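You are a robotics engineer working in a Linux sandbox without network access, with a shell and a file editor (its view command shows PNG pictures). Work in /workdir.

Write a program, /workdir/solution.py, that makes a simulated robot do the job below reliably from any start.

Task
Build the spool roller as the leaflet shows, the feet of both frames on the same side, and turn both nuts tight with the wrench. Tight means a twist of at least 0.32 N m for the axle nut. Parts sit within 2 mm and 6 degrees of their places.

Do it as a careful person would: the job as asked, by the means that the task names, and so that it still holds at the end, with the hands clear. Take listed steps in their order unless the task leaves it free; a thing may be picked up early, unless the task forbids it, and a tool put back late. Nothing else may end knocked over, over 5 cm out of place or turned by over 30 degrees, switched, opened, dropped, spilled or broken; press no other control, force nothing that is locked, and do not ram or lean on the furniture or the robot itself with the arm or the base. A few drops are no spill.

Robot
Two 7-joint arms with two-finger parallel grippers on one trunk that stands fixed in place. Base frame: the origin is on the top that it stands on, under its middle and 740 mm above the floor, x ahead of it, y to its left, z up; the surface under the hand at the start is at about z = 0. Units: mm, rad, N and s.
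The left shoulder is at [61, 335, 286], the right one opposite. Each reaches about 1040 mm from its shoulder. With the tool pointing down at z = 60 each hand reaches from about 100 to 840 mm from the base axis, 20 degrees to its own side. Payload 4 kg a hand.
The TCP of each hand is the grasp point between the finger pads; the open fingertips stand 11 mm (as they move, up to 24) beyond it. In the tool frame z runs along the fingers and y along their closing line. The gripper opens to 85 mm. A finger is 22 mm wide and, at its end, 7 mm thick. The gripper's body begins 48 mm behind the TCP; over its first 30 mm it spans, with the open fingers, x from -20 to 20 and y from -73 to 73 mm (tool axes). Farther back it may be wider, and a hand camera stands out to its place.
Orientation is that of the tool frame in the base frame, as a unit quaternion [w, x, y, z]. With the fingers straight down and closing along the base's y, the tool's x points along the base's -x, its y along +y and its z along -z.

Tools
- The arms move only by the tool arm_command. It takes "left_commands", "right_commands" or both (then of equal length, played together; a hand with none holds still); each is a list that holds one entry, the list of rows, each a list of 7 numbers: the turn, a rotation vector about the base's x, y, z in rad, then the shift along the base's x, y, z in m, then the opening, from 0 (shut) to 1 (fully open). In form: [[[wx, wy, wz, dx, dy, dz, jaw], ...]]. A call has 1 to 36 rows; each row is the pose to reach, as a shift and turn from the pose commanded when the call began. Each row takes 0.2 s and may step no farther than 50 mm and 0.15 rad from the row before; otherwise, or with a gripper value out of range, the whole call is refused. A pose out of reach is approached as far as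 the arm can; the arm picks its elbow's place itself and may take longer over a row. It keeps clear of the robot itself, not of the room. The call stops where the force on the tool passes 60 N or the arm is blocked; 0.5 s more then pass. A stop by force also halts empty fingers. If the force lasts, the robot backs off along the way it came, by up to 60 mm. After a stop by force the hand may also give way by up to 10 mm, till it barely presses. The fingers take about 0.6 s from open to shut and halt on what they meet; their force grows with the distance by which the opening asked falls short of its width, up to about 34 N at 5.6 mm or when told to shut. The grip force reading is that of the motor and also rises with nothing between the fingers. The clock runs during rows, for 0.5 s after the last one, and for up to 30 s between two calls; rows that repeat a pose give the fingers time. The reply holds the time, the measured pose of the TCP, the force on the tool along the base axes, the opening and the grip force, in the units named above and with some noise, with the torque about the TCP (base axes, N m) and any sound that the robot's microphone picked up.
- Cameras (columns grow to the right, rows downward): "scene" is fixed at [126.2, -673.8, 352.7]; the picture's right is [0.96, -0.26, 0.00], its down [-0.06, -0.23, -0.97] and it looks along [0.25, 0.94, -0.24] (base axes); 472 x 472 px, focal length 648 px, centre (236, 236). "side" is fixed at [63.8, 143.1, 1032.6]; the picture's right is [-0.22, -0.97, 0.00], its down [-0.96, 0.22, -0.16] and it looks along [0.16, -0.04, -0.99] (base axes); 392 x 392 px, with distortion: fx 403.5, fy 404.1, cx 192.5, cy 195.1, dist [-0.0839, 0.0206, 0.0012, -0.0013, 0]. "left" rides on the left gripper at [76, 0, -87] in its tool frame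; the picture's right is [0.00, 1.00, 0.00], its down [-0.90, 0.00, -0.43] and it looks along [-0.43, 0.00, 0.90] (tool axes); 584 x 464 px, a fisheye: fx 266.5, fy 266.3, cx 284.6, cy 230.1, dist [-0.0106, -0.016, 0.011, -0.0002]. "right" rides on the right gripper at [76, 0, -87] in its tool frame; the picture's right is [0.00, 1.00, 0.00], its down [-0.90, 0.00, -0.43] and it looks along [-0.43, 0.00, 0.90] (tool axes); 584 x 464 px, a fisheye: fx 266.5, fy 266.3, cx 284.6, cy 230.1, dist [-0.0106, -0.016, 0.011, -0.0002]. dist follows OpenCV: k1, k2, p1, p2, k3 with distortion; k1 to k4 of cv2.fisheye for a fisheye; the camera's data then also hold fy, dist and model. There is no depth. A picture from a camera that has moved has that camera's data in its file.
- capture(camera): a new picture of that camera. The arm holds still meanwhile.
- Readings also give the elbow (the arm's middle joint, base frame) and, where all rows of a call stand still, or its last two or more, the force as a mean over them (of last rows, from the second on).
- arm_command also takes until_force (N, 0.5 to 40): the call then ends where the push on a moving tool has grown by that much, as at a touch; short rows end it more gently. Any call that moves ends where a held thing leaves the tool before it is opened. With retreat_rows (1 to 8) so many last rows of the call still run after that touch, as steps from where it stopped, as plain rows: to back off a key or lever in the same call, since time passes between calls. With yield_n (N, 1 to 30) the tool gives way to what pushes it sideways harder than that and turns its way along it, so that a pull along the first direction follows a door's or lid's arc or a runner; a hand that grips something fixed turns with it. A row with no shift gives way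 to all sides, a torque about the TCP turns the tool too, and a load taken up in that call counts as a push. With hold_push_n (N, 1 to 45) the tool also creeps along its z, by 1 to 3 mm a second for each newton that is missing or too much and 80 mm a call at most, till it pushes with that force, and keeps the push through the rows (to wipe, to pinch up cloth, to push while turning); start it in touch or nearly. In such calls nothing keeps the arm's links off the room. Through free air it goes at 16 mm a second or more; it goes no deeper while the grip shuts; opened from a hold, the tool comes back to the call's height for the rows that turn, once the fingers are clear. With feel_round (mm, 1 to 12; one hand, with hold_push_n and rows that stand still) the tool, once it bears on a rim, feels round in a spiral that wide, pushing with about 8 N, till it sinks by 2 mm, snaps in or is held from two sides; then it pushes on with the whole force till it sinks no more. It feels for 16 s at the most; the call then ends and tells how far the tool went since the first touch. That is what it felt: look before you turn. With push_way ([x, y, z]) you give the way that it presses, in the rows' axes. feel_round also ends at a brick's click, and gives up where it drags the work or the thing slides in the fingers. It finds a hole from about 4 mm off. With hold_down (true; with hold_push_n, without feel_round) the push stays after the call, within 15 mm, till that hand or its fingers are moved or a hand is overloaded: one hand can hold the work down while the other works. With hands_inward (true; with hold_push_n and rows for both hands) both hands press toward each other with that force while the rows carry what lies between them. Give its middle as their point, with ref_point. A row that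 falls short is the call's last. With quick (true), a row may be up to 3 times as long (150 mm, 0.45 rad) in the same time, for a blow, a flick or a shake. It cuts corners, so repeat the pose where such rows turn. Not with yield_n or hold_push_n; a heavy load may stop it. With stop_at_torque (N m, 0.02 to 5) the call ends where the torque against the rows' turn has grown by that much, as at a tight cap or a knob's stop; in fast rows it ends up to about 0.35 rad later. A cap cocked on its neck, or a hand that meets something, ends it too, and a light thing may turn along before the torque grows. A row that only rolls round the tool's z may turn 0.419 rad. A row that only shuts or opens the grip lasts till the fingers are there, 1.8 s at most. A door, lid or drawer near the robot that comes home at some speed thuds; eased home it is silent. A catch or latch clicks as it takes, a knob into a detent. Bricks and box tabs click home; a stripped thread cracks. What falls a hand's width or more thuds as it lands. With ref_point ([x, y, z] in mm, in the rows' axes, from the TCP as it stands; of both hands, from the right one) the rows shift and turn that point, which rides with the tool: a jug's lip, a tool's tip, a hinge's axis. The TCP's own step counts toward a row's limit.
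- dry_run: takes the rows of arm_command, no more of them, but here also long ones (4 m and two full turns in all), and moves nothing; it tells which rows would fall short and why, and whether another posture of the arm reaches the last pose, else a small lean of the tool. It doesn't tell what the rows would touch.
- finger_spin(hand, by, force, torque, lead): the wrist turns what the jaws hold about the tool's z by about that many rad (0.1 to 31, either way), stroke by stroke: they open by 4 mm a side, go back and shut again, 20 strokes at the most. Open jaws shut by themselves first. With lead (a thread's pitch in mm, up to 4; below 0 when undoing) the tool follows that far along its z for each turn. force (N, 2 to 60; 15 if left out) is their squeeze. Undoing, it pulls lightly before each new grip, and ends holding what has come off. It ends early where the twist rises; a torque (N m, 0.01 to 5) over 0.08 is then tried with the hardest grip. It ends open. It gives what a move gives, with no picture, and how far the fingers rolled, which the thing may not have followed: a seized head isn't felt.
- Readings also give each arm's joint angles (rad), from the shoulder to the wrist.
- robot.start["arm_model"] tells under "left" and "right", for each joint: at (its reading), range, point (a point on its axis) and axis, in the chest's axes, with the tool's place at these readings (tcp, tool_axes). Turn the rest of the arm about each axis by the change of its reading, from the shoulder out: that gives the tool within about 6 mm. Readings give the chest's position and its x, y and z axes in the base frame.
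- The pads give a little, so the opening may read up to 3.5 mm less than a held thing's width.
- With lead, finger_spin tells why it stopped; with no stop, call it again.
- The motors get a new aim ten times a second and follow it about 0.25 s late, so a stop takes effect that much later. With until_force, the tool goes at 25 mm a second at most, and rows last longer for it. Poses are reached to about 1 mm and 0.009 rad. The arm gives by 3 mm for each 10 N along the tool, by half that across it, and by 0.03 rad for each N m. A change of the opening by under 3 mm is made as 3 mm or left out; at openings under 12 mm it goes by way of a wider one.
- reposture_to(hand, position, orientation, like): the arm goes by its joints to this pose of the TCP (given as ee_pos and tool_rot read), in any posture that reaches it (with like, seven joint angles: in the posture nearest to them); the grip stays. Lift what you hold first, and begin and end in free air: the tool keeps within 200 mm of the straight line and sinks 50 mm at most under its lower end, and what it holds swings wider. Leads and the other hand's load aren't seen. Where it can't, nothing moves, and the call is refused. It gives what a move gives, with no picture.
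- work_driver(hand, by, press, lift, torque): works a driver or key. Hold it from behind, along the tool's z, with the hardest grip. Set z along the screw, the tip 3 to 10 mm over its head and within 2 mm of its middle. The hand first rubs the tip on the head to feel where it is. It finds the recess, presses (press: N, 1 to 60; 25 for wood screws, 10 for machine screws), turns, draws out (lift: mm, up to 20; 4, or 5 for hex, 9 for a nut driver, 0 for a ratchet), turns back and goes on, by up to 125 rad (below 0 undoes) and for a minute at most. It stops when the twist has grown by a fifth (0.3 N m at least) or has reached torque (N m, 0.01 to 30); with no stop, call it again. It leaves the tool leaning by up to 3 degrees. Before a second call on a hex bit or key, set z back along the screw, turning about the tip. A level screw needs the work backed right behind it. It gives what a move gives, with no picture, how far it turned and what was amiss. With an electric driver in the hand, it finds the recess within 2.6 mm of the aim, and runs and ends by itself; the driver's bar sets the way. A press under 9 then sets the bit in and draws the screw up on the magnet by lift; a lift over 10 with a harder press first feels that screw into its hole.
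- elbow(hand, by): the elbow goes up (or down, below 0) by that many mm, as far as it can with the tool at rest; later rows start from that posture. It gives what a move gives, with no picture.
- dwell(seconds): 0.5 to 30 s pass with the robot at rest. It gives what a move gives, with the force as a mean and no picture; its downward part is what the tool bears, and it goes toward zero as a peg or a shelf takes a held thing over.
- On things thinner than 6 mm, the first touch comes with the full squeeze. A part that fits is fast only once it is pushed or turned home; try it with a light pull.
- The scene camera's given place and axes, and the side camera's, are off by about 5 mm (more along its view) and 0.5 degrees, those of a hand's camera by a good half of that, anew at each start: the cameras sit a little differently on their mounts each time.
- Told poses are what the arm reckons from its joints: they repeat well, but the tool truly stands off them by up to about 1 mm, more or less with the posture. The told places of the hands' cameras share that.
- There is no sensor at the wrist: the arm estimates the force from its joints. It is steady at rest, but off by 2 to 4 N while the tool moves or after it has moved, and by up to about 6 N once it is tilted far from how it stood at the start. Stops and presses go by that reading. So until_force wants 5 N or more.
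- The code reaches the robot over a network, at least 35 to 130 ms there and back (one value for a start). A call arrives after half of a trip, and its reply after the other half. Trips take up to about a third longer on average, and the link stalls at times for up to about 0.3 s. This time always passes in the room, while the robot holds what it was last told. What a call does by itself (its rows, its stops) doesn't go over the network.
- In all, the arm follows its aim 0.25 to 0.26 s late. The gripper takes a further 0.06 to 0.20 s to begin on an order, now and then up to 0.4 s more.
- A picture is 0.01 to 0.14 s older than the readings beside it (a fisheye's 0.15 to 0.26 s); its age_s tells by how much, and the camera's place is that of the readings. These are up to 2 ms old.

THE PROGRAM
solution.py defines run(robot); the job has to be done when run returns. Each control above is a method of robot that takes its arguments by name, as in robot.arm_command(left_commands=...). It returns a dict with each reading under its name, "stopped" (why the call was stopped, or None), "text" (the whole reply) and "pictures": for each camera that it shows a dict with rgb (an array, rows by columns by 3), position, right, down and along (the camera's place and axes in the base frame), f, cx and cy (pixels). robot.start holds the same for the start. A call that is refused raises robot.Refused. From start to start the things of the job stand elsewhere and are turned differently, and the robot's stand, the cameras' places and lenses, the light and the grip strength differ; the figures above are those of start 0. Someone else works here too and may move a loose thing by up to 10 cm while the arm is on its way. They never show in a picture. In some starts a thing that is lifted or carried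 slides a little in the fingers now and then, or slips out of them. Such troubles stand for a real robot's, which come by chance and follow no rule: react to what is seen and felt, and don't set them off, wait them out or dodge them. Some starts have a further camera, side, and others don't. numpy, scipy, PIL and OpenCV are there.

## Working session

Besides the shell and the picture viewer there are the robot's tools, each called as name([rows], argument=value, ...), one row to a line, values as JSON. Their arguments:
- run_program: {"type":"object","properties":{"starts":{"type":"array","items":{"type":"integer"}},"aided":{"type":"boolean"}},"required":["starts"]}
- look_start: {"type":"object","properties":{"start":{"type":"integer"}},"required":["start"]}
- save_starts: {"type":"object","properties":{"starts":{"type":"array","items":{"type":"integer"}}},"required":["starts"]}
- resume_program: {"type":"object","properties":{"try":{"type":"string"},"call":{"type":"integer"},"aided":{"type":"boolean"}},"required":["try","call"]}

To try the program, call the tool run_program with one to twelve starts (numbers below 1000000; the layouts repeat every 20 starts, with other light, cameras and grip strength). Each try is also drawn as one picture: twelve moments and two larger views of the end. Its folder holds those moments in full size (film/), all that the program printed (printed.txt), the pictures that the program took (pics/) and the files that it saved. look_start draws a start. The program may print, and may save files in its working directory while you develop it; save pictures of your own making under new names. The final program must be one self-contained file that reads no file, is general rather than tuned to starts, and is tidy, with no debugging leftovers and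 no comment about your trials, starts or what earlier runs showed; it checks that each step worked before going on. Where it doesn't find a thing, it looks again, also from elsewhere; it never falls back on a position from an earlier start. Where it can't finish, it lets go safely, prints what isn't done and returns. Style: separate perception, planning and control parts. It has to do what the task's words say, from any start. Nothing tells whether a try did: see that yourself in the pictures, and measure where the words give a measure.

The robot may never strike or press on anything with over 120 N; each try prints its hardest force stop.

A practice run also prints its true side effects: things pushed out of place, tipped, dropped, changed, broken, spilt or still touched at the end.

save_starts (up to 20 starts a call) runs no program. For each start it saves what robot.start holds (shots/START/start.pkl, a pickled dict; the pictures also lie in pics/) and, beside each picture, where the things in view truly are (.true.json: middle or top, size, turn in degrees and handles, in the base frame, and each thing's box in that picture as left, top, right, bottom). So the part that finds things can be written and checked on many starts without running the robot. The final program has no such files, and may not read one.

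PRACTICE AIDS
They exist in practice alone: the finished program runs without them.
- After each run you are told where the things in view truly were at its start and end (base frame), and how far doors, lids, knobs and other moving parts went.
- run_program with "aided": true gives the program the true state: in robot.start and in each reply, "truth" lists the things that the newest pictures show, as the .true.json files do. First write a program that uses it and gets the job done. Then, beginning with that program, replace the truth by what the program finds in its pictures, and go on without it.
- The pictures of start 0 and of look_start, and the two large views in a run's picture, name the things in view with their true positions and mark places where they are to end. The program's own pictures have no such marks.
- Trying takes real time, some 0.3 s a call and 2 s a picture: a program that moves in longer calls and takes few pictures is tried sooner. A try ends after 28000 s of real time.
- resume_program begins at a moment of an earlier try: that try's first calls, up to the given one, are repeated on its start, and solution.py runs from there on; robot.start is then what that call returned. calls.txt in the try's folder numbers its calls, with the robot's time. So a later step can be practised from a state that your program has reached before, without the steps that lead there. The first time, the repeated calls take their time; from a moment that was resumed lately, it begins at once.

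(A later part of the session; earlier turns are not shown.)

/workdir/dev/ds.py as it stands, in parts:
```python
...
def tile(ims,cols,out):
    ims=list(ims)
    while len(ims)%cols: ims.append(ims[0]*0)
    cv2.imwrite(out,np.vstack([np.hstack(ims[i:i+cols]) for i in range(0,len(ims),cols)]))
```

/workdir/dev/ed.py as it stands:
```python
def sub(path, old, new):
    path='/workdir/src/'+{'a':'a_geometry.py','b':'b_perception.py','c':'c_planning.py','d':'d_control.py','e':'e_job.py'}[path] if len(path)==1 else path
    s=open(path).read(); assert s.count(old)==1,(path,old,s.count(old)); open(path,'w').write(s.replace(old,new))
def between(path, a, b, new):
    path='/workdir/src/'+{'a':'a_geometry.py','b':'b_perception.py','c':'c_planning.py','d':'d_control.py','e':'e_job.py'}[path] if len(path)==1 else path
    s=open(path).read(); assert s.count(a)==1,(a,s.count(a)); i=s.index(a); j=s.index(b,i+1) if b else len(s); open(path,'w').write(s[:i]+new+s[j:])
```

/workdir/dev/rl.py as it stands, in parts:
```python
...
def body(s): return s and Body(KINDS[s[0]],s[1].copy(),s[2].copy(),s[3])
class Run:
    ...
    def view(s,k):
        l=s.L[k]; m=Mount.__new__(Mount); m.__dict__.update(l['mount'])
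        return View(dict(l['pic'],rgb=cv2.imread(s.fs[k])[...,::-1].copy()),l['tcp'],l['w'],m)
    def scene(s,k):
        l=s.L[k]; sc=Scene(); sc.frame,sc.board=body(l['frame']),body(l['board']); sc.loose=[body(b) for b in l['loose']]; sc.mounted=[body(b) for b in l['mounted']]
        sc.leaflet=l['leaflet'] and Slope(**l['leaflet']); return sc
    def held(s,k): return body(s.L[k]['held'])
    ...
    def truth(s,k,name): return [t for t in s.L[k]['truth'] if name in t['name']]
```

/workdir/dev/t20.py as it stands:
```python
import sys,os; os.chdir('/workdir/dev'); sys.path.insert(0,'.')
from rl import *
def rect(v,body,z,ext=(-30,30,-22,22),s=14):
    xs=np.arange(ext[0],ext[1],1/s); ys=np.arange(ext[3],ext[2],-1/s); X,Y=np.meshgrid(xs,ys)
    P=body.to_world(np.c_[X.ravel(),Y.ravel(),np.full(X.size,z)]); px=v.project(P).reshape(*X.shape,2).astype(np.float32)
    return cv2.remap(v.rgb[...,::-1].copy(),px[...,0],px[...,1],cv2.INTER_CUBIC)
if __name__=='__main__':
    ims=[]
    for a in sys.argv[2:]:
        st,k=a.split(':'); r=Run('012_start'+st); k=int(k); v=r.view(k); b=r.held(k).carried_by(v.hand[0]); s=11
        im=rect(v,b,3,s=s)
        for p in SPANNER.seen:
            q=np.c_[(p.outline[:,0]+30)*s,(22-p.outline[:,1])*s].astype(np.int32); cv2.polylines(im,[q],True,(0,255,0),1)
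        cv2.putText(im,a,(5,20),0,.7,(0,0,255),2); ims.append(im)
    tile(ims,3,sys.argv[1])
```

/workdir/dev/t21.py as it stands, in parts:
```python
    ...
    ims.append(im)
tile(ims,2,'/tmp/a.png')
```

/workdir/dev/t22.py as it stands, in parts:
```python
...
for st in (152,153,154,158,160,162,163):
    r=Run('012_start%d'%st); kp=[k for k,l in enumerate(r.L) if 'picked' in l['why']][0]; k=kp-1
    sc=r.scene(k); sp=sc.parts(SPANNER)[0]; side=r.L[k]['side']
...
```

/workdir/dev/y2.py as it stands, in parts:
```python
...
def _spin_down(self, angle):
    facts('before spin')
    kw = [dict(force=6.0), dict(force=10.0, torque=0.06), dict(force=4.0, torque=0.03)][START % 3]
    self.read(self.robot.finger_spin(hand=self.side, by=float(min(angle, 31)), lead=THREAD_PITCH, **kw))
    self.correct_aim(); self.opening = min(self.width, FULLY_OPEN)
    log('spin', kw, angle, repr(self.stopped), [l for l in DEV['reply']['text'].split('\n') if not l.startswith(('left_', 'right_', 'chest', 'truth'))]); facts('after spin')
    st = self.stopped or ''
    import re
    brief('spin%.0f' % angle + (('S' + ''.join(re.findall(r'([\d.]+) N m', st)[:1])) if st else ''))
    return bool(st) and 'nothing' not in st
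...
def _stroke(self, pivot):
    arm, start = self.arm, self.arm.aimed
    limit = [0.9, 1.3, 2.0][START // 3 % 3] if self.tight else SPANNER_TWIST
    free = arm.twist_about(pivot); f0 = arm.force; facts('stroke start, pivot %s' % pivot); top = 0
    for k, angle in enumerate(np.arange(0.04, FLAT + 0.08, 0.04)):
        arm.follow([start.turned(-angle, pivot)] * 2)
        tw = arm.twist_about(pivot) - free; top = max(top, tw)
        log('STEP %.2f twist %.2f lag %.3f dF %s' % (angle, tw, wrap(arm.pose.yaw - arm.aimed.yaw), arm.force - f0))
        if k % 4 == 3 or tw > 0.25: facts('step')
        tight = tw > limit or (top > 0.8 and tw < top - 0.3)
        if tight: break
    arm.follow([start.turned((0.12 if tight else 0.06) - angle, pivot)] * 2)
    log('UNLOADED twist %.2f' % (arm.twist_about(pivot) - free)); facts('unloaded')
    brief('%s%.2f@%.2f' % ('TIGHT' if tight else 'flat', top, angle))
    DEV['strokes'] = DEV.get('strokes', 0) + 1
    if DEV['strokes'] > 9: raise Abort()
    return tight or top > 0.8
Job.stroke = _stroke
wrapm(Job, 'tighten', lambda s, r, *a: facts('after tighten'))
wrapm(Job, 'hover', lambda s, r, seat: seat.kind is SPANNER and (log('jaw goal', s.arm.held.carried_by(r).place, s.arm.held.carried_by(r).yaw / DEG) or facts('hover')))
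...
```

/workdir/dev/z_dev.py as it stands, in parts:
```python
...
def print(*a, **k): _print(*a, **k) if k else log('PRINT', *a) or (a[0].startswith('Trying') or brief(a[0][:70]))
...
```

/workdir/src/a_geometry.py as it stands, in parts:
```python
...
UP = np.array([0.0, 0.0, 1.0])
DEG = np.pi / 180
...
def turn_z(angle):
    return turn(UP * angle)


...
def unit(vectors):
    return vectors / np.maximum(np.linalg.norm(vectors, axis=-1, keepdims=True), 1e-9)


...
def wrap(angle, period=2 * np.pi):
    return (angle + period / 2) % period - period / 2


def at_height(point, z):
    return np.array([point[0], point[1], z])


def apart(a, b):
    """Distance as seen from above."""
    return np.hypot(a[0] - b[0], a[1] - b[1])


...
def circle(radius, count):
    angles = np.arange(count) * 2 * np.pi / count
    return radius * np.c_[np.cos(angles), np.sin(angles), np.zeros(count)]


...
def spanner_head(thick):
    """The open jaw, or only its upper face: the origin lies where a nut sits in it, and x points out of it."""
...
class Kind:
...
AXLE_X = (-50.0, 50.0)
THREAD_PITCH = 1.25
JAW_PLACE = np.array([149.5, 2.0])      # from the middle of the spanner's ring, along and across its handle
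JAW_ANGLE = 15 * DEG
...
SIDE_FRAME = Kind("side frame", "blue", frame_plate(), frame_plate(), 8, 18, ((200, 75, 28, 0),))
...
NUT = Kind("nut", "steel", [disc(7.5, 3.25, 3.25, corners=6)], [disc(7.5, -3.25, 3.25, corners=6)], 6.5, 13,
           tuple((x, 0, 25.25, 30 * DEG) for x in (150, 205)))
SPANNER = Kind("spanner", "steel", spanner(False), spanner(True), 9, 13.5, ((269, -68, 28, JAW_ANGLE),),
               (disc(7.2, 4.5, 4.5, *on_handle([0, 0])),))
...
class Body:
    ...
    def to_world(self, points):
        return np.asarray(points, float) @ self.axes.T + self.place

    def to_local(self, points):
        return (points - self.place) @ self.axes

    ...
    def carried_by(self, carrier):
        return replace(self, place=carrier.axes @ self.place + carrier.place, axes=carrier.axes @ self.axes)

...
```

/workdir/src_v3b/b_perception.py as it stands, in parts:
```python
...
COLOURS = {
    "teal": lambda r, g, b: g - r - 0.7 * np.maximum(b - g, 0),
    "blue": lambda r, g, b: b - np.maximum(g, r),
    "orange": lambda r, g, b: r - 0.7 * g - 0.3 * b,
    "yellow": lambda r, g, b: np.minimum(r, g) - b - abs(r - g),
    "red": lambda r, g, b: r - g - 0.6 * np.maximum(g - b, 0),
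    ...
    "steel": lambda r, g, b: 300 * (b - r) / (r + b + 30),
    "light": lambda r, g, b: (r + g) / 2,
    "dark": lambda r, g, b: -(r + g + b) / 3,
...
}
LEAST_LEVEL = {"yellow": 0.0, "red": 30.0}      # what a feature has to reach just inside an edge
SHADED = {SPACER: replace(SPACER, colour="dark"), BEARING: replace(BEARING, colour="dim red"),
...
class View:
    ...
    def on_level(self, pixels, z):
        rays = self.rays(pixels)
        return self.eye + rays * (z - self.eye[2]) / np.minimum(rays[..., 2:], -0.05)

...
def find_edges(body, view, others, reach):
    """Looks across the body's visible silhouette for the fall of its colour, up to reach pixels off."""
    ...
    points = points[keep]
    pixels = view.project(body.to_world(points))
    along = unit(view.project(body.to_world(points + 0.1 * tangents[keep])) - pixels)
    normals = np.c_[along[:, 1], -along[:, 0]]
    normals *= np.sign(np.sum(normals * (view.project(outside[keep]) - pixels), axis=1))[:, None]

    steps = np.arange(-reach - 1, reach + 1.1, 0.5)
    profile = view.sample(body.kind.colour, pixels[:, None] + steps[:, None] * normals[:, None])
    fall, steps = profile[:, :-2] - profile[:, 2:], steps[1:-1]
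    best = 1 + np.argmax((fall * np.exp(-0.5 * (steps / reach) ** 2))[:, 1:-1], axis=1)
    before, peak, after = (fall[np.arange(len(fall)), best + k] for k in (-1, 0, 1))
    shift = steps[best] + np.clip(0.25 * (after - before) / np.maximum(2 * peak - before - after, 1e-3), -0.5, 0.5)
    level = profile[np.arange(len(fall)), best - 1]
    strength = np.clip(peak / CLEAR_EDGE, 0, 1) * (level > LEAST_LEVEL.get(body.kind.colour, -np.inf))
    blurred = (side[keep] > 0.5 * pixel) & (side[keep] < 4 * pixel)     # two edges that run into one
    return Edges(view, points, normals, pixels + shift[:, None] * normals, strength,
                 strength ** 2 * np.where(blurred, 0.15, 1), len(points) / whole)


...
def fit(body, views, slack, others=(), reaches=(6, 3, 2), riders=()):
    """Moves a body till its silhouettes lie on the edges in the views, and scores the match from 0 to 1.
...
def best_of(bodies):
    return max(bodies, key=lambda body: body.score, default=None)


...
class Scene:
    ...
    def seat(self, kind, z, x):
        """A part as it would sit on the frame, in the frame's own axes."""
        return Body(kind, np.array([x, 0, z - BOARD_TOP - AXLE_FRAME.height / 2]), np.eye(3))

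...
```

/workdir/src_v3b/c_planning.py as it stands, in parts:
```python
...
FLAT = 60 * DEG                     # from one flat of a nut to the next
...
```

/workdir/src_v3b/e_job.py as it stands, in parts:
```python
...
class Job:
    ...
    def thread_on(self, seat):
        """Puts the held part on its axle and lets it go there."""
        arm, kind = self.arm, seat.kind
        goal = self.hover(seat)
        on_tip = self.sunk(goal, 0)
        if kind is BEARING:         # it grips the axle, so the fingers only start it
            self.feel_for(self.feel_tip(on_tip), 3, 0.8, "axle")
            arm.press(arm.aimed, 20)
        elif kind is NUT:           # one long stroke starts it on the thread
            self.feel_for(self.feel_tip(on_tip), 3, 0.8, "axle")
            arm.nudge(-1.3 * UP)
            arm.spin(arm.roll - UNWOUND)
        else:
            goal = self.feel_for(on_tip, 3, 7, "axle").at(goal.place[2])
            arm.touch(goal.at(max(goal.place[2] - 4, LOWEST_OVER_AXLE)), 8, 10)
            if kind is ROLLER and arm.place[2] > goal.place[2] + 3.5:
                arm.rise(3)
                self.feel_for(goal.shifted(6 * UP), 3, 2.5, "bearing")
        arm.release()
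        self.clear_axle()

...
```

```bash
cd /workdir && python - <<'E'
import sys; sys.path.insert(0,'dev')
from ed import *
sub('b','''    fall, steps = profile[:, :-2] - profile[:, 2:], steps[1:-1]
''','''    fall, steps = profile[:, :-2] - profile[:, 2:], steps[1:-1]
    fall = abs(fall) if body.kind.colour in EITHER_WAY else fall
''')
sub('b','''LEAST_LEVEL =''','''EITHER_WAY = {"hue"}        # features that may rise or fall at an edge
LEAST_LEVEL =''')
sub('b','''    "light": lambda''','''    "not blue": lambda r, g, b: (r + g) / 2 - b,
    "hue": lambda r, g, b: r - b,
    "light": lambda''')
E
cat > dev/t23.py <<'E'
from t20 import *
COLOURS['hue2']=lambda r,g,b:300*(r-b)/(r+b+60); EITHER_WAY.add('hue2')
COLOURS['hue3']=lambda r,g,b:150*(r-b)/np.sqrt((r+b+30)*150); EITHER_WAY.add('hue3')
sets={152:[73,74,76,78,82,84,85,92,93],154:[78,79,81,83,87,89,101,102,104,108,112,127],158:[75,76,78,83,89,90,91,93,97],160:[73,74,76,80,94,95],162:[73,74,76,80,86,87,88],163:[72,73,75,84,160]}
for col in ('hue','hue2','hue3'):
  HEAD=Kind('head',col,spanner_head(False),spanner_head(True))
  print(col)
  for st,ks in sets.items():
    r=Run('012_start%d'%st); out=[]
    for k in ks:
        v=r.view(k); b=r.held(k).carried_by(v.hand[0]); b=replace(b,kind=HEAD,place=b.to_world([-0.5,2.2,0]))
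        f=best_of(fit(replace(b,place=b.place+dz*UP),[v],(2,2,3,0,0,.02),(),(5,3,2)) for dz in (0,5,10))
        out.append([*b.to_local(f.place),wrap(f.yaw-b.yaw)/DEG,f.score])
    out=np.array(out); print(st,'x',out[:,0].round(1),'\n    y',out[:,1],'\n    z',out[:,2].round(1),'\n    a',out[:,3].round(1),'s',out[:,4].min().round(2),out[:,4].mean().round(2))
E
python dev/t23.py
```

```text
hue
152 x [0.4 0.5 0.3 0.4 0.4 0.4 0.4 0.4 0.5] 
    y [-0.15 -0.13 -0.04 -0.07  0.03  0.04  0.    0.07 -0.11] 
    z [-0.8 -0.6 -0.5  0.1  0.1 -0.  -0.  -0.1  0.7] 
    a [-0.3  1.   0.3  1.   0.2  0.3  0.5  1.5 -0.1] s 0.61 0.65
154 x [0.3 0.4 0.2 0.3 0.4 0.4 0.4 0.9 0.4 0.8 0.7 0.8] 
    y [ 0.1   0.1   0.22  0.21  0.2   0.15  0.61  0.13  0.13 -0.19 -0.06  0.48] 
    z [-1.5 -0.9 -1.1 -0.6 -1.  -0.9 -1.2  0.5  0.2  1.2  0.8  0.3] 
    a [ 0.2  1.7  0.4  0.2  0.1  0.4 -0.1  0.   0.8  0.5  0.9  1.2] s 0.5 0.56
158 x [0.2 0.1 0.3 0.1 0.1 0.3 0.6 0.3 0.1] 
    y [-0.23 -0.29 -0.11 -0.05  0.12  0.17 -0.05 -0.25 -0.21] 
    z [ 0.1  0.2  0.2  0.3  0.3 -0.1  0.5  0.3  1. ] 
    a [-0.2  1.2  0.5  0.   0.3  0.4 -0.5 -0.   1.1] s 0.56 0.61
160 x [0.5 0.7 0.5 0.4 0.6 0.8] 
    y [-0.87 -0.94 -0.81 -0.7  -0.66 -0.65] 
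    z [-0.6 -0.1  0.1  1.3  1.7  1.8] 
    a [-0.  -0.6  0.8  0.4  0.9 -0.7] s 0.57 0.65
162 x [1.3 1.2 1.1 1.2 1.1 1.4 1.5] 
    y [-0.48 -0.62 -0.38  0.19 -0.23 -0.17 -0.42] 
    z [-0.4 -0.7 -0.3 -0.   0.5  0.2  1. ] 
    a [ 0.5  0.7  0.9 -0.  -0.7  1.2  0.2] s 0.52 0.57
163 x [1.5 1.4 0.4 0.4 0.6] 
    y [-0.44 -0.49 -0.22 -0.13 -0.09] 
    z [ 0.5  0.5  8.8 10.   0.5] 
    a [0.7 1.  0.3 0.8 1.4] s 0.6 0.66
hue2
152 x [0.4 0.3 0.4 0.6 0.6 0.5 0.4 0.4 0.5] 
    y [-0.14 -0.44 -0.19 -0.34  0.02  0.03 -0.15 -0.32 -0.25] 
    z [-1.8 -1.6 -1.1 -0.3 -0.1  0.  -0.6 -1.7  0.5] 
    a [ 0.1  2.4  1.7  2.7  0.2 -0.2  1.8  0.2  0.5] s 0.53 0.65
154 x [0.6 0.3 0.4 0.5 0.6 0.7 0.9 0.8 0.3 0.9 0.8 1. ] 
    y [-0.   -0.12  0.27  0.29  0.32  0.27  0.6   0.12 -0.01 -0.44 -0.27  0.38] 
    z [-0.5 -3.2 -0.3 -0.8 -1.1 -0.9 -0.2 -0.2 -0.   1.4  0.8 -0.2] 
    a [ 0.5 -0.  -0.1 -0.2 -0.3 -0.2 -0.8  0.4  0.7 -0.2 -0.9  0.4] s 0.48 0.54
158 x [0.3 0.4 0.6 0.4 0.3 0.3 0.8 0.6 0.1] 
    y [-0.18 -0.35 -0.13 -0.04  0.11  0.19 -0.16 -0.39 -0.41] 
    z [ 0.6  0.6  0.3 -0.  -0.3 -0.8  0.  -0.3  1.1] 
    a [ 0.1  0.8  0.2 -0.1  0.2  0.1 -0.2  0.2  0.8] s 0.51 0.62
160 x [0.5 1.  0.5 0.4 0.5 1. ] 
    y [-0.78 -1.16 -0.9  -0.78 -0.82 -0.74] 
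    z [-1.5  0.6 -0.3  1.1  1.3  1.3] 
    a [-0.6  0.2  1.   1.1  1.9 -0.1] s 0.61 0.64
162 x [1.4 1.3 1.6 1.3 1.2 1.3 1.5] 
    y [-0.51 -0.85 -0.14  0.22 -0.17 -0.16 -0.37] 
    z [-0.9 -2.3  2.8 -0.1  0.3 -0.6  0.3] 
    a [ 0.9  0.6 -0.2 -0.6 -1.1  0.6  0. ] s 0.44 0.58
163 x [1.5 1.6 0.4 0.5 0.8] 
    y [-0.57 -0.45 -0.18 -0.14 -0.07] 
    z [-1.   0.3  8.9  9.  -0.1] 
    a [0.3 0.7 0.9 2.1 1.1] s 0.59 0.63
hue3
152 x [0.4 0.6 0.4 0.6 0.5 0.4 0.4 0.4 0.5] 
    y [-0.15 -0.32 -0.12 -0.29  0.03  0.03 -0.09 -0.09 -0.21] 
    z [-1.3 -1.2 -0.9 -0.1  0.2  0.1 -0.4 -1.3  0.5] 
    a [ 0.   1.6  1.1  1.5 -0.1 -0.2  1.3  2.4  0.3] s 0.46 0.57
154 x [0.5 0.5 0.3 0.3 0.5 0.5 0.7 0.9 0.4 0.8 0.7 0.6] 
    y [ 0.02  0.16  0.26  0.26  0.3   0.26  0.6   0.1  -0.01 -0.36 -0.21  0.5 ] 
    z [-0.7 -0.2 -0.6 -0.2 -1.3 -1.  -0.9  0.2  0.2  1.3  0.8  0.2] 
    a [ 0.5  1.  -0.  -0.1 -0.4 -0.2 -0.1  0.2  0.5 -0.2 -0.6  0.9] s 0.42 0.46
158 x [0.3 0.2 0.4 0.2 0.2 0.3 0.8 0.4 0.1] 
    y [-0.2  -0.42 -0.04 -0.03  0.14  0.19 -0.14 -0.3  -0.38] 
    z [-0.  -0.3  1.1  0.2  0.3 -0.8  0.2 -0.1  1.1] 
    a [ 0.1  0.8 -0.1 -0.2  0.1  0.2 -0.4  0.3  0.5] s 0.43 0.51
160 x [0.6 1.1 0.4 0.3 0.5 1. ] 
    y [-0.85 -1.13 -0.86 -0.75 -0.75 -0.71] 
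    z [-0.9  0.8  0.1  1.   1.9  1.6] 
    a [ 0.  -0.1  0.7  0.8  1.3 -0.3] s 0.51 0.55
162 x [1.3 1.3 1.6 1.2 1.1 1.4 1.5] 
    y [-0.5  -0.73 -0.16  0.22 -0.2  -0.15 -0.36] 
    z [-0.7 -1.1  2.6 -0.1  0.5 -0.2  0.7] 
    a [ 0.6  0.3 -0.3 -0.4 -1.   1.   0.1] s 0.4 0.49
163 x [1.5 1.5 0.5 0.4 0.6] 
    y [-0.51 -0.49 -0.18 -0.12 -0.06] 
    z [-0.2  0.6  8.8  9.5  0.8] 
    a [0.4 0.5 0.7 1.6 0.6] s 0.52 0.57
```

```bash
cd /workdir && sed -i 's/JAW_PLACE = np.array(\[149.5, 2.0\])/JAW_PLACE = np.array([150.0, 2.0])/' src/a_geometry.py && cat > dev/t24.py <<'E'
from t20 import *
HEAD=Kind('head','hue',spanner_head(False),spanner_head(True))
N=replace(NUT,colour=sys.argv[1],seen=NUT.solid if sys.argv[2]=='s' else NUT.seen)
E=[]
for st in (152,153,154,155,158,160,162,163):
    r=Run('012_start%d'%st); out=[]
    for k,l in enumerate(r.L):
        if not any(w in l['why'] for w in ('hover<tighten','stroke start','unloaded','after tighten','after spin','after own spin -1')): continue
        v=r.view(k); sc=r.scene(k); oth=[]
        if not any(m.kind is SIDE_FRAME for m in sc.mounted): continue
        if r.held(k) and r.held(k).kind is SPANNER:
            b=r.held(k).carried_by(v.hand[0]); b=replace(b,kind=HEAD,place=b.to_world([0,2,0]))
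            j=best_of(fit(replace(b,place=b.place+dz*UP),[v],(2,2,3,0,0,.02),(),(5,3,2)) for dz in (0,5,10)); oth=[replace(j,kind=SPANNER)]
        tn=[t for t in r.truth(k,'nut') if t['centre'][2]>100]
        nuts=[sc.seat(NUT,119.6,x).carried_by(sc.frame) for x in AXLE_X]
        top=fit(sc.seat(SIDE_FRAME,112,0).carried_by(sc.frame),[v],(3,3,0,0,0,.03),oth+nuts,(12,6,3,2))
        for x in AXLE_X:
            p=at_height(top.to_world([x,0,0]),119.6); t=min(tn,key=lambda t:apart(t['centre'],p),default=None)
            if t is None or apart(t['centre'],p)>20 or t['centre'][2]>121.5 or t['tilt']>1: continue
            f=best_of(fit(Body(N,p,turn_z(a*DEG)),[v],(.7,.7,0,0,0,.2),oth,(4,2,2)) for a in (0,20,40))
            e=wrap(f.yaw-(t['yaw']+30)*DEG,FLAT)/DEG; sl=np.degrees(np.arccos(unit(v.eye-p)[2]))
            if f.score>0: E.append([e,f.score,f.shown,sl,np.linalg.norm(v.eye-p),apart(f.place,p),top.score])
            if len(sys.argv)>3 and f.score>0: print(st,k,l['why'][:18],'top %.2f'%top.score,'slant %.0f d%.0f'%(sl,np.linalg.norm(v.eye-p)),'s%.2f sh%.2f yawerr %.1f'%(f.score,f.shown,e),(f.place-p)[:2],(f.place-t['centre'])[:2], oth and apart(oth[0].place,f.place)<3 and oth[0].to_local(f.place)[:2])
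E=np.array(E)
for name,m in (('near, free',(E[:,3]<22)&(E[:,2]>.6)),('near, hidden',(E[:,3]<22)&(E[:,2]<=.6)),('slant',E[:,3]>=22)):
    print(name,m.sum(),'yaw rms %.1f max %.1f'%(np.sqrt((E[m,0]**2).mean()),abs(E[m,0]).max()),'score %.2f min %.2f'%(E[m,1].mean(),E[m,1].min()),'off %.2f max %.2f'%(E[m,5].mean(),E[m,5].max()),'top min %.2f'%E[m,6].min())
E
python dev/t24.py "not blue" s v; python dev/t24.py "not blue" t
```

```text
152 52 facts after spin top 0.67 slant 33 d133 s0.37 sh1.00 yawerr 10.8 [0.98 1.59] [1.28 1.35] []
152 54 facts after spin top 0.75 slant 34 d133 s0.55 sh1.00 yawerr 3.0 [-0.59  0.16] [-0.09  0.04] []
152 55 facts after own sp top 0.79 slant 34 d133 s0.47 sh0.55 yawerr -1.3 [-0.84 -0.59] [-0.39 -0.14] []
152 60 facts after spin top 0.73 slant 52 d181 s0.49 sh1.00 yawerr 26.6 [ 0.47 -0.61] [-0.26 -0.78] []
152 62 facts after spin top 0.77 slant 47 d158 s0.56 sh1.00 yawerr 19.5 [ 0.44 -1.03] [ 0.71 -0.42] []
152 62 facts after spin top 0.77 slant 34 d131 s0.45 sh1.00 yawerr -0.0 [-0.52 -0.57] [-0.69  0.04] []
152 63 facts after own sp top 0.79 slant 21 d116 s0.62 sh1.00 yawerr -3.5 [-0.03  0.57] [-0.37  1.49] []
152 63 facts after own sp top 0.79 slant 34 d131 s0.42 sh0.69 yawerr -0.0 [-0.31 -0.56] [ 0.17 -0.64] []
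152 74 hover<tighten<tigh top 0.81 slant 8 d126 s0.96 sh0.66 yawerr -0.8 [ 0.05 -0.05] [-0.31  0.64] [-0.34 -2.31]
152 74 hover<tighten<tigh top 0.81 slant 37 d156 s0.49 sh1.00 yawerr -2.8 [-0.05 -0.84] [-0.48 -0.15] False
152 84 facts unloaded top 0.91 slant 8 d100 s0.39 sh0.82 yawerr -0.0 [0.38 0.32] [0.37 0.29] [1.81 0.2 ]
152 91 facts unloaded top 0.83 slant 8 d100 s0.38 sh0.85 yawerr 9.0 [0.26 0.35] [0.06 0.23] [2.83 0.01]
152 92 facts after tighte top 0.82 slant 2 d130 s0.88 sh1.00 yawerr -0.7 [0.23 0.29] [0.16 0.36] False
152 92 facts after tighte top 0.82 slant 37 d162 s0.61 sh1.00 yawerr -2.5 [ 0.18 -0.01] [-0.52  0.06] False
152 93 hover<tighten<tigh top 0.81 slant 36 d152 s0.64 sh0.48 yawerr 0.3 [ 0.43 -1.04] [ 1.32 -1.1 ] False
152 93 hover<tighten<tigh top 0.81 slant 7 d125 s0.95 sh0.65 yawerr 0.1 [-0.19  0.29] [0.02 0.24] [ 0.37 -2.58]
153 60 facts after spin top 0.71 slant 35 d133 s0.43 sh1.00 yawerr -1.3 [-0.17 -0.06] [-0.18 -0.37] []
153 61 facts after own sp top 0.86 slant 35 d133 s0.50 sh0.50 yawerr -0.4 [-0.13 -1.25] [ 0.71 -0.89] []
153 66 facts after spin top 0.81 slant 12 d114 s0.22 sh1.00 yawerr -22.2 [0.67 0.08] [0.65 0.35] []
153 68 facts after spin top 0.73 slant 51 d175 s0.45 sh1.00 yawerr -20.3 [-0.14 -0.14] [-0.28 -0.05] []
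153 68 facts after spin top 0.73 slant 35 d134 s0.32 sh1.00 yawerr -9.9 [0.36 0.36] [0.32 0.45] []
153 69 facts after own sp top 0.81 slant 35 d135 s0.48 sh0.68 yawerr 7.3 [0.47 0.54] [0.6  0.49] []
154 67 facts after spin top 0.67 slant 35 d134 s0.40 sh1.00 yawerr 16.3 [0.54 0.53] [ 0.36 -0.34] []
154 68 facts after own sp top 0.86 slant 35 d134 s0.42 sh0.50 yawerr 6.6 [-0.68  0.28] [-0.57 -0.94] []
154 73 facts after spin top 0.77 slant 13 d115 s0.32 sh1.00 yawerr 27.9 [ 0.88 -0.09] [-0.02 -0.3 ] []
154 75 facts after spin top 0.77 slant 55 d191 s0.69 sh0.22 yawerr 10.9 [ 0.55 -0.24] [-0.28 -0.96] []
154 75 facts after spin top 0.77 slant 36 d135 s0.39 sh1.00 yawerr 12.3 [0.56 0.4 ] [-0.38 -0.3 ] []
154 76 facts after own sp top 0.81 slant 35 d135 s0.58 sh0.48 yawerr 3.8 [-0.56  1.06] [-0.87  0.45] []
154 79 hover<tighten<tigh top 0.80 slant 8 d129 s0.81 sh0.63 yawerr 2.3 [0.42 0.63] [-0.04  0.1 ] [-0.63 -2.34]
154 81 facts stroke start top 0.88 slant 10 d104 s0.38 sh0.87 yawerr 5.2 [0.38 0.27] [-0.21 -0.55] [1.45 0.22]
154 89 facts unloaded top 0.87 slant 11 d104 s0.34 sh0.81 yawerr -0.9 [ 0.15 -0.34] [ 0.16 -0.46] [1.03 0.3 ]
154 89 facts unloaded top 0.87 slant 43 d138 s0.38 sh0.66 yawerr -0.5 [-0.32  0.21] [-0.34  0.09] False
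154 90 facts stroke start top 0.85 slant 10 d103 s0.41 sh0.82 yawerr -0.3 [ 0.71 -0.06] [ 0.37 -0.86] [2.17 0.19]
154 100 facts unloaded top 0.84 slant 10 d104 s0.28 sh0.87 yawerr -9.6 [0.12 0.12] [-0.34 -1.06] [ 1.5 -0.1]
154 101 facts after tighte top 0.83 slant 4 d132 s0.84 sh1.00 yawerr -6.0 [ 0.34 -0.18] [-0.04 -1.18] False
154 102 hover<tighten<tigh top 0.87 slant 8 d129 s0.85 sh0.61 yawerr 3.3 [-0.15 -0.47] [-0.54 -1.15] False
154 104 facts stroke start top 0.87 slant 10 d104 s0.31 sh0.86 yawerr 23.1 [ 0.06 -0.64] [-0.3  -1.08] [ 0.61 -0.24]
154 112 facts unloaded top 0.80 slant 45 d144 s0.39 sh1.00 yawerr 0.9 [ 0.12 -0.05] [-0.79 -0.24] False
154 113 facts stroke start top 0.85 slant 11 d104 s0.27 sh0.87 yawerr 22.5 [ 0.1  -0.49] [-0.52 -0.94] [ 0.4  -0.22]
154 126 facts unloaded top 0.89 slant 10 d103 s0.45 sh1.00 yawerr 5.9 [-0.37 -0.13] [-0.81 -0.12] [2.24 0.89]
154 127 facts after tighte top 0.84 slant 6 d133 s0.76 sh1.00 yawerr 3.6 [-0.24  0.5 ] [-0.12 -0.34] False
155 54 facts after spin top 0.80 slant 34 d135 s0.40 sh1.00 yawerr 1.4 [1.66 0.21] [ 0.44 -0.51] []
155 56 facts after spin top 0.83 slant 34 d135 s0.59 sh1.00 yawerr -3.6 [-0.33  0.3 ] [-0.1  -0.68] []
155 57 facts after own sp top 0.82 slant 34 d135 s0.66 sh0.48 yawerr -1.3 [-0.32 -0.56] [ 0.43 -1.85] []
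155 63 facts after spin top 0.78 slant 18 d121 s0.66 sh1.00 yawerr -1.5 [-0.14  0.37] [-0.64 -0.32] []
155 65 facts after spin top 0.68 slant 24 d124 s0.61 sh1.00 yawerr -0.4 [-0.04  0.06] [-0.65  0.28] []
155 65 facts after spin top 0.68 slant 34 d136 s0.55 sh1.00 yawerr 0.8 [1.63 0.73] [ 1.   -0.05] []
155 67 facts after spin top 0.88 slant 35 d135 s0.54 sh1.00 yawerr -6.0 [-0.72 -0.28] [-0.2 -0.7] []
155 68 facts after own sp top 0.79 slant 53 d184 s0.36 sh1.00 yawerr 26.7 [0.36 0.48] [ 0.19 -0.78] []
155 68 facts after own sp top 0.79 slant 35 d136 s0.59 sh0.48 yawerr 0.1 [ 0.02 -0.52] [-0.16 -2.02] []
158 52 facts after spin top 0.70 slant 35 d129 s0.42 sh1.00 yawerr -3.9 [0.72 0.98] [0.23 1.03] []
158 54 facts after spin top 0.73 slant 35 d129 s0.38 sh1.00 yawerr -0.1 [ 0.67 -0.61] [ 1.22 -1.01] []
158 55 facts after own sp top 0.75 slant 35 d130 s0.48 sh0.48 yawerr -5.2 [0.82 0.27] [0.32 0.61] []
158 60 facts after spin top 0.72 slant 50 d172 s0.43 sh1.00 yawerr 5.9 [ 0.37 -0.44] [0.46 0.06] []
158 62 facts after spin top 0.71 slant 51 d168 s0.40 sh1.00 yawerr -11.6 [-0.11 -0.11] [-0.22 -0.07] []
158 62 facts after spin top 0.71 slant 35 d130 s0.45 sh1.00 yawerr 6.3 [ 1.3  -0.07] [ 1.58 -0.03] []
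158 64 facts after spin top 0.74 slant 35 d130 s0.58 sh1.00 yawerr -0.6 [-0.58  1.37] [-1.12  0.66] []
158 65 facts after own sp top 0.78 slant 43 d147 s0.52 sh1.00 yawerr -4.8 [-0.33  0.12] [-1.61  0.7 ] []
158 65 facts after own sp top 0.78 slant 35 d130 s0.49 sh0.52 yawerr 0.8 [-0.54 -0.49] [-1.3  0.1] []
158 76 hover<tighten<tigh top 0.85 slant 9 d128 s0.84 sh0.69 yawerr 0.4 [0.05 0.16] [-1.03  0.69] [-0.52 -2.09]
158 78 facts stroke start top 0.92 slant 10 d102 s0.44 sh0.91 yawerr -4.6 [-0.34  0.54] [-0.32  0.06] [ 1.76 -0.09]
158 89 facts unloaded top 0.80 slant 11 d102 s0.31 sh0.92 yawerr -6.5 [0.04 0.31] [-0.49  0.89] [ 0.9  -0.26]
158 90 facts after tighte top 0.82 slant 2 d130 s0.81 sh1.00 yawerr -2.8 [0.14 0.01] [-0.61  0.65] False
158 91 hover<tighten<tigh top 0.84 slant 8 d127 s0.93 sh0.69 yawerr -0.3 [ 0.06 -0.61] [0.63 0.1 ] [ 0.16 -1.74]
158 117 facts stroke start top 0.47 slant 11 d103 s0.28 sh0.77 yawerr 4.6 [-0.65  0.21] [-0.47 -5.5 ] [ 1.09 -0.34]
158 129 facts after tighte top 0.46 slant 5 d131 s0.26 sh1.00 yawerr -25.7 [-0.08 -0.07] [-1.22 -9.85] False
160 62 facts after spin top 0.77 slant 35 d136 s0.57 sh1.00 yawerr -2.0 [-0.4   0.32] [-0.22 -0.46] []
160 63 facts after own sp top 0.84 slant 35 d136 s0.37 sh0.58 yawerr 28.8 [-0.15 -0.33] [-0.16 -1.54] []
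160 68 facts after spin top 0.73 slant 52 d187 s0.36 sh1.00 yawerr 12.5 [0.39 0.12] [0.4  1.22] []
160 70 facts after spin top 0.79 slant 42 d150 s0.47 sh1.00 yawerr -1.1 [-0.44  0.54] [-0.94  0.02] []
160 70 facts after spin top 0.79 slant 35 d135 s0.52 sh1.00 yawerr -1.3 [-0.25 -0.45] [ 0.11 -0.96] []
160 71 facts after own sp top 0.86 slant 14 d114 s0.24 sh1.00 yawerr 7.6 [0.12 0.57] [0.19 0.54] []
160 71 facts after own sp top 0.86 slant 35 d135 s0.48 sh0.52 yawerr -3.1 [ 0.   -0.43] [ 0.19 -0.46] []
160 74 hover<tighten<tigh top 0.86 slant 8 d131 s0.84 sh0.74 yawerr -3.6 [-0.06 -0.66] [ 0.33 -0.9 ] [-0.74 -1.32]
160 74 hover<tighten<tigh top 0.86 slant 41 d172 s0.43 sh1.00 yawerr -3.4 [ 0.4  -0.37] [ 0.06 -0.61] False
160 93 facts unloaded top 0.85 slant 9 d104 s0.30 sh0.88 yawerr -0.6 [-0.53  1.12] [-0.26  0.99] [1.33 1.43]
160 94 facts after tighte top 0.84 slant 1 d134 s0.83 sh1.00 yawerr -0.2 [ 0.26 -0.09] [-0.44 -0.32] False
160 94 facts after tighte top 0.84 slant 36 d166 s0.58 sh1.00 yawerr 2.4 [ 0.45 -0.09] [-0.42 -0.31] False
160 95 hover<tighten<tigh top 0.90 slant 8 d130 s0.98 sh0.73 yawerr 0.2 [ 0.33 -0.38] [-0.22 -0.19] [ 0.41 -1.51]
162 62 facts after spin top 0.79 slant 34 d137 s0.48 sh1.00 yawerr 10.0 [0.19 0.18] [ 0.68 -0.76] []
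162 63 facts after own sp top 0.83 slant 35 d137 s0.40 sh0.60 yawerr -6.2 [-0.87  0.56] [ 0.66 -0.85] []
162 68 facts after spin top 0.81 slant 13 d118 s0.44 sh1.00 yawerr 13.4 [0.42 0.55] [1.78 1.37] []
162 70 facts after spin top 0.74 slant 35 d136 s0.51 sh1.00 yawerr -4.2 [-0.6   0.42] [ 0.05 -0.2 ] []
162 71 facts after own sp top 0.89 slant 34 d136 s0.48 sh0.56 yawerr -1.4 [-0.68  0.28] [ 0.67 -0.66] []
162 74 hover<tighten<tigh top 0.87 slant 8 d132 s0.65 sh0.66 yawerr -2.4 [0.35 0.5 ] [ 1.31 -0.73] [-0.5 -2.2]
162 76 facts stroke start top 0.82 slant 10 d106 s0.26 sh0.86 yawerr 16.8 [-0.45  0.29] [ 0.56 -1.87] [ 1.42 -0.44]
162 86 facts unloaded top 0.72 slant 10 d105 s0.24 sh0.91 yawerr -14.4 [-0.36  0.21] [-0.09 -1.13] [ 1.26 -0.45]
162 87 facts after tighte top 0.72 slant 3 d135 s0.80 sh1.00 yawerr 0.2 [ 0.04 -0.14] [ 0.94 -0.55] False
162 88 hover<tighten<tigh top 0.79 slant 41 d174 s0.56 sh0.80 yawerr -6.0 [0.04 0.14] [0.45 0.13] False
162 88 hover<tighten<tigh top 0.79 slant 8 d132 s0.86 sh0.69 yawerr 1.4 [ 0.84 -0.15] [ 1.24 -0.16] [-0.89 -1.53]
163 52 facts after spin top 0.87 slant 35 d134 s0.55 sh1.00 yawerr -4.9 [-0.14  0.53] [-0.52  0.02] []
163 53 facts after own sp top 0.75 slant 35 d134 s0.52 sh0.53 yawerr 1.8 [-0.68 -0.  ] [-1.93 -0.52] []
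163 67 facts after spin top 0.74 slant 18 d116 s0.18 sh1.00 yawerr 28.7 [-0.65 -0.27] [ 0.5 -0.6] []
163 69 facts after spin top 0.80 slant 34 d129 s0.41 sh1.00 yawerr -2.4 [0.42 0.76] [-0.1  -0.36] []
163 70 facts after own sp top 0.90 slant 34 d129 s0.67 sh0.48 yawerr -5.9 [-0.75  1.16] [-0.07 -0.59] []
163 73 hover<tighten<tigh top 0.91 slant 6 d124 s0.80 sh0.72 yawerr -0.3 [0.22 0.81] [ 0.82 -1.33] [-0.67 -2.27]
163 84 facts stroke start top 0.95 slant 7 d99 s0.72 sh0.67 yawerr -1.3 [0.5  0.78] [ 0.95 -1.  ] False
163 92 facts unloaded top 0.82 slant 7 d99 s0.82 sh0.77 yawerr 0.2 [0.7  0.22] [ 0.5  -0.68] [ 2.28 -0.43]
163 92 facts unloaded top 0.82 slant 43 d134 s0.32 sh0.61 yawerr -10.5 [ 0.02 -0.07] [-0.56 -0.98] False
163 93 facts stroke start top 0.94 slant 7 d99 s0.61 sh0.65 yawerr -5.0 [0.5  0.59] [ 0.74 -1.04] False
163 101 facts unloaded top 0.81 slant 7 d99 s0.80 sh0.77 yawerr -0.6 [0.7 0.2] [ 0.66 -0.64] [ 2.22 -0.45]
163 101 facts unloaded top 0.81 slant 43 d134 s0.36 sh0.61 yawerr -8.2 [ 0.23 -0.06] [-0.17 -0.9 ] False
163 102 facts stroke start top 0.95 slant 7 d99 s0.64 sh0.67 yawerr -2.6 [0.49 0.76] [ 0.96 -0.75] False
163 110 facts unloaded top 0.81 slant 7 d99 s0.80 sh0.74 yawerr -1.4 [0.74 0.26] [ 0.78 -0.63] [ 2.1 -1. ]
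163 110 facts unloaded top 0.81 slant 43 d134 s0.33 sh0.63 yawerr -12.1 [ 0.3  -0.17] [-0.05 -1.05] False
163 111 facts stroke start top 0.94 slant 7 d99 s0.67 sh0.67 yawerr -3.1 [0.55 0.86] [ 1.05 -0.88] False
163 120 facts unloaded top 0.81 slant 8 d98 s0.83 sh0.73 yawerr -1.2 [0.71 0.25] [ 0.33 -0.64] [ 1.94 -1.4 ]
163 120 facts unloaded top 0.81 slant 43 d133 s0.35 sh0.60 yawerr -10.3 [0.06 0.02] [-0.72 -0.87] False
163 121 facts stroke start top 0.95 slant 7 d99 s0.69 sh0.67 yawerr -2.9 [0.42 0.76] [ 0.73 -0.71] False
163 129 facts unloaded top 0.84 slant 7 d99 s0.80 sh0.76 yawerr 0.2 [0.68 0.14] [ 0.74 -0.76] [ 2.57 -0.64]
163 129 facts unloaded top 0.84 slant 43 d135 s0.31 sh0.63 yawerr -10.8 [ 0.31 -0.09] [-0.   -0.99] False
163 130 facts stroke start top 0.94 slant 7 d99 s0.67 sh0.68 yawerr -1.7 [0.36 0.85] [ 0.64 -0.85] False
163 138 facts unloaded top 0.81 slant 7 d99 s0.81 sh0.76 yawerr -0.9 [0.76 0.19] [ 0.84 -0.67] [ 2.14 -0.65]
163 138 facts unloaded top 0.81 slant 43 d134 s0.33 sh0.63 yawerr -11.4 [ 0.3  -0.24] [ 0.05 -1.09] False
163 139 facts stroke start top 0.94 slant 7 d99 s0.62 sh0.69 yawerr -2.1 [0.45 0.87] [ 0.95 -0.94] False
163 157 facts unloaded top 0.83 slant 7 d99 s0.83 sh0.76 yawerr -1.3 [0.7  0.22] [ 0.51 -0.62] [ 1.99 -0.74]
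163 157 facts unloaded top 0.83 slant 43 d134 s0.32 sh0.65 yawerr -10.8 [0.38 0.05] [-0.21 -0.79] False
163 160 hover<tighten<tigh top 0.92 slant 6 d125 s0.84 sh0.71 yawerr -2.2 [0.52 0.72] [ 0.94 -0.91] False
near, free 55 yaw rms 9.6 max 28.7 score 0.61 min 0.18 off 0.60 max 1.24 top min 0.46
near, free 55 yaw rms 5.6 max 29.9 score 0.57 min 0.13 off 0.47 max 1.11 top min 0.46/workdir/dev/t24.py:26: RuntimeWarning: Mean of empty slice.
  print(name,m.sum(),'yaw rms %.1f max %.1f'%(np.sqrt((E[m,0]**2).mean()),abs(E[m,0]).max()),'score %.2f min %.2f'%(E[m,1].mean(),E[m,1].min()),'off %.2f max %.2f'%(E[m,5].mean(),E[m,5].max()),'top min %.2f'%E[m,6].min())
numpy/_core/_methods.py:144: RuntimeWarning: invalid value encountered in scalar divide
  ret = ret.dtype.type(ret / rcount)
Traceback (most recent call last):
  File "/workdir/dev/t24.py", line 26, in <module>
    print(name,m.sum(),'yaw rms %.1f max %.1f'%(np.sqrt((E[m,0]**2).mean()),abs(E[m,0]).max()),'score %.2f min %.2f'%(E[m,1].mean(),E[m,1].min()),'off %.2f max %.2f'%(E[m,5].mean(),E[m,5].max()),'top min %.2f'%E[m,6].min())
                                                                            ~~~~~~~~~~~~~~~^^
ValueError: zero-size array to reduction operation maximum which has no identity
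/workdir/dev/t24.py:26: RuntimeWarning: Mean of empty slice.
  print(name,m.sum(),'yaw rms %.1f max %.1f'%(np.sqrt((E[m,0]**2).mean()),abs(E[m,0]).max()),'score %.2f min %.2f'%(E[m,1].mean(),E[m,1].min()),'off %.2f max %.2f'%(E[m,5].mean(),E[m,5].max()),'top min %.2f'%E[m,6].min())
numpy/_core/_methods.py:144: RuntimeWarning: invalid value encountered in scalar divide
  ret = ret.dtype.type(ret / rcount)
Traceback (most recent call last):
  File "/workdir/dev/t24.py", line 26, in <module>
    print(name,m.sum(),'yaw rms %.1f max %.1f'%(np.sqrt((E[m,0]**2).mean()),abs(E[m,0]).max()),'score %.2f min %.2f'%(E[m,1].mean(),E[m,1].min()),'off %.2f max %.2f'%(E[m,5].mean(),E[m,5].max()),'top min %.2f'%E[m,6].min())
                                                                            ~~~~~~~~~~~~~~~^^
ValueError: zero-size array to reduction operation maximum which has no identity
```

```bash
cd /workdir && cat > dev/t25.py <<'E'
from t20 import *
ims=[]
for mode in ('s','t'):
  N=replace(NUT,colour='not blue',seen=NUT.solid if mode=='s' else NUT.seen); out=[]
  for st,k in ((152,92),(154,101),(154,127),(158,90),(160,94),(162,87),(158,93),(163,75),(152,76),(152,85),(160,85),(160,76)):
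    r=Run('012_start%d'%st); v=r.view(k); b=r.held(k).carried_by(v.hand[0]); b=replace(b,place=b.to_world([0,2,0]))
    t=min(r.truth(k,'nut'),key=lambda t:apart(t['centre'],b.place)); p=np.array(t['centre'])-[0,0,.4]
    F=[fit(Body(N,p,turn_z(a*DEG)),[v],(1,1,0,0,0,.5),[b],(5,3,2,2,2)) for a in (0,20,40)]; f=best_of(F)
    print(st,k,'tilt',t['tilt'],[('%.1f'%(wrap(f.yaw-(t['yaw']+30)*DEG,FLAT)/DEG),'%.2f'%f.score) for f in F])
    if mode=='s':
        s=16; im=rect(v,f,3,(-12,12,-12,12),s); e=find_edges(f,v,[b],2); q=f.to_local(v.on_level(e.found,f.place[2]+3))
        for x,y,_ in q: cv2.circle(im,(int((x+12)*s),int((12-y)*s)),2,(0,0,255),-1)
        o=N.seen[0].outline; cv2.polylines(im,[np.c_[(o[:,0]+12)*s,(12-o[:,1])*s].astype(np.int32)],True,(0,255,0),1); ims.append(im)
tile(ims,4,'/tmp/a.png')
E
python dev/t25.py
```

```text
152 92 tilt 0 [('2.0', '0.87'), ('-6.7', '0.83'), ('-0.1', '0.88')]
154 101 tilt 0 [('-17.5', '0.74'), ('-4.7', '0.84'), ('4.1', '0.81')]
154 127 tilt 0 [('2.1', '0.77'), ('3.3', '0.77'), ('-12.1', '0.61')]
158 90 tilt 0 [('-18.6', '0.65'), ('-0.7', '0.83'), ('2.0', '0.80')]
160 94 tilt 0 [('4.8', '0.77'), ('-2.6', '0.81'), ('-0.6', '0.83')]
162 87 tilt 0 [('19.8', '0.69'), ('-4.6', '0.77'), ('-1.7', '0.81')]
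158 93 tilt 2 [('1.8', '0.62'), ('-5.0', '0.56'), ('1.8', '0.62')]
163 75 tilt 5 [('-0.3', '0.74'), ('1.9', '0.78'), ('-10.9', '0.62')]
152 76 tilt 6 [('-0.6', '0.37'), ('5.2', '0.30'), ('-3.7', '0.31')]
152 85 tilt 8 [('-0.0', '0.95'), ('16.3', '0.58'), ('-0.5', '0.95')]
160 85 tilt 4 [('0.6', '0.35'), ('-30.0', '0.15'), ('0.5', '0.34')]
160 76 tilt 9 [('-0.4', '0.75'), ('-20.2', '0.47'), ('-1.0', '0.74')]
152 92 tilt 0 [('2.0', '0.87'), ('-6.7', '0.83'), ('-0.1', '0.88')]
154 101 tilt 0 [('-27.1', '0.64'), ('-4.9', '0.77'), ('1.8', '0.77')]
154 127 tilt 0 [('-0.5', '0.70'), ('0.9', '0.70'), ('22.5', '0.44')]
158 90 tilt 0 [('-18.6', '0.65'), ('-0.7', '0.83'), ('2.0', '0.80')]
160 94 tilt 0 [('4.8', '0.77'), ('-2.6', '0.81'), ('-0.6', '0.83')]
162 87 tilt 0 [('20.0', '0.66'), ('-4.6', '0.77'), ('0.8', '0.75')]
158 93 tilt 2 [('0.7', '0.57'), ('-16.1', '0.36'), ('0.3', '0.57')]
163 75 tilt 5 [('-0.3', '0.74'), ('1.9', '0.78'), ('-10.9', '0.62')]
152 76 tilt 6 [('4.9', '0.26'), ('7.8', '0.24'), ('-3.8', '0.28')]
152 85 tilt 8 [('0.0', '0.94'), ('16.3', '0.58'), ('-0.3', '0.94')]
160 85 tilt 4 [('0.9', '0.26'), ('24.1', '0.18'), ('0.3', '0.26')]
160 76 tilt 9 [('-0.4', '0.75'), ('-20.2', '0.47'), ('-1.0', '0.74')]
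```

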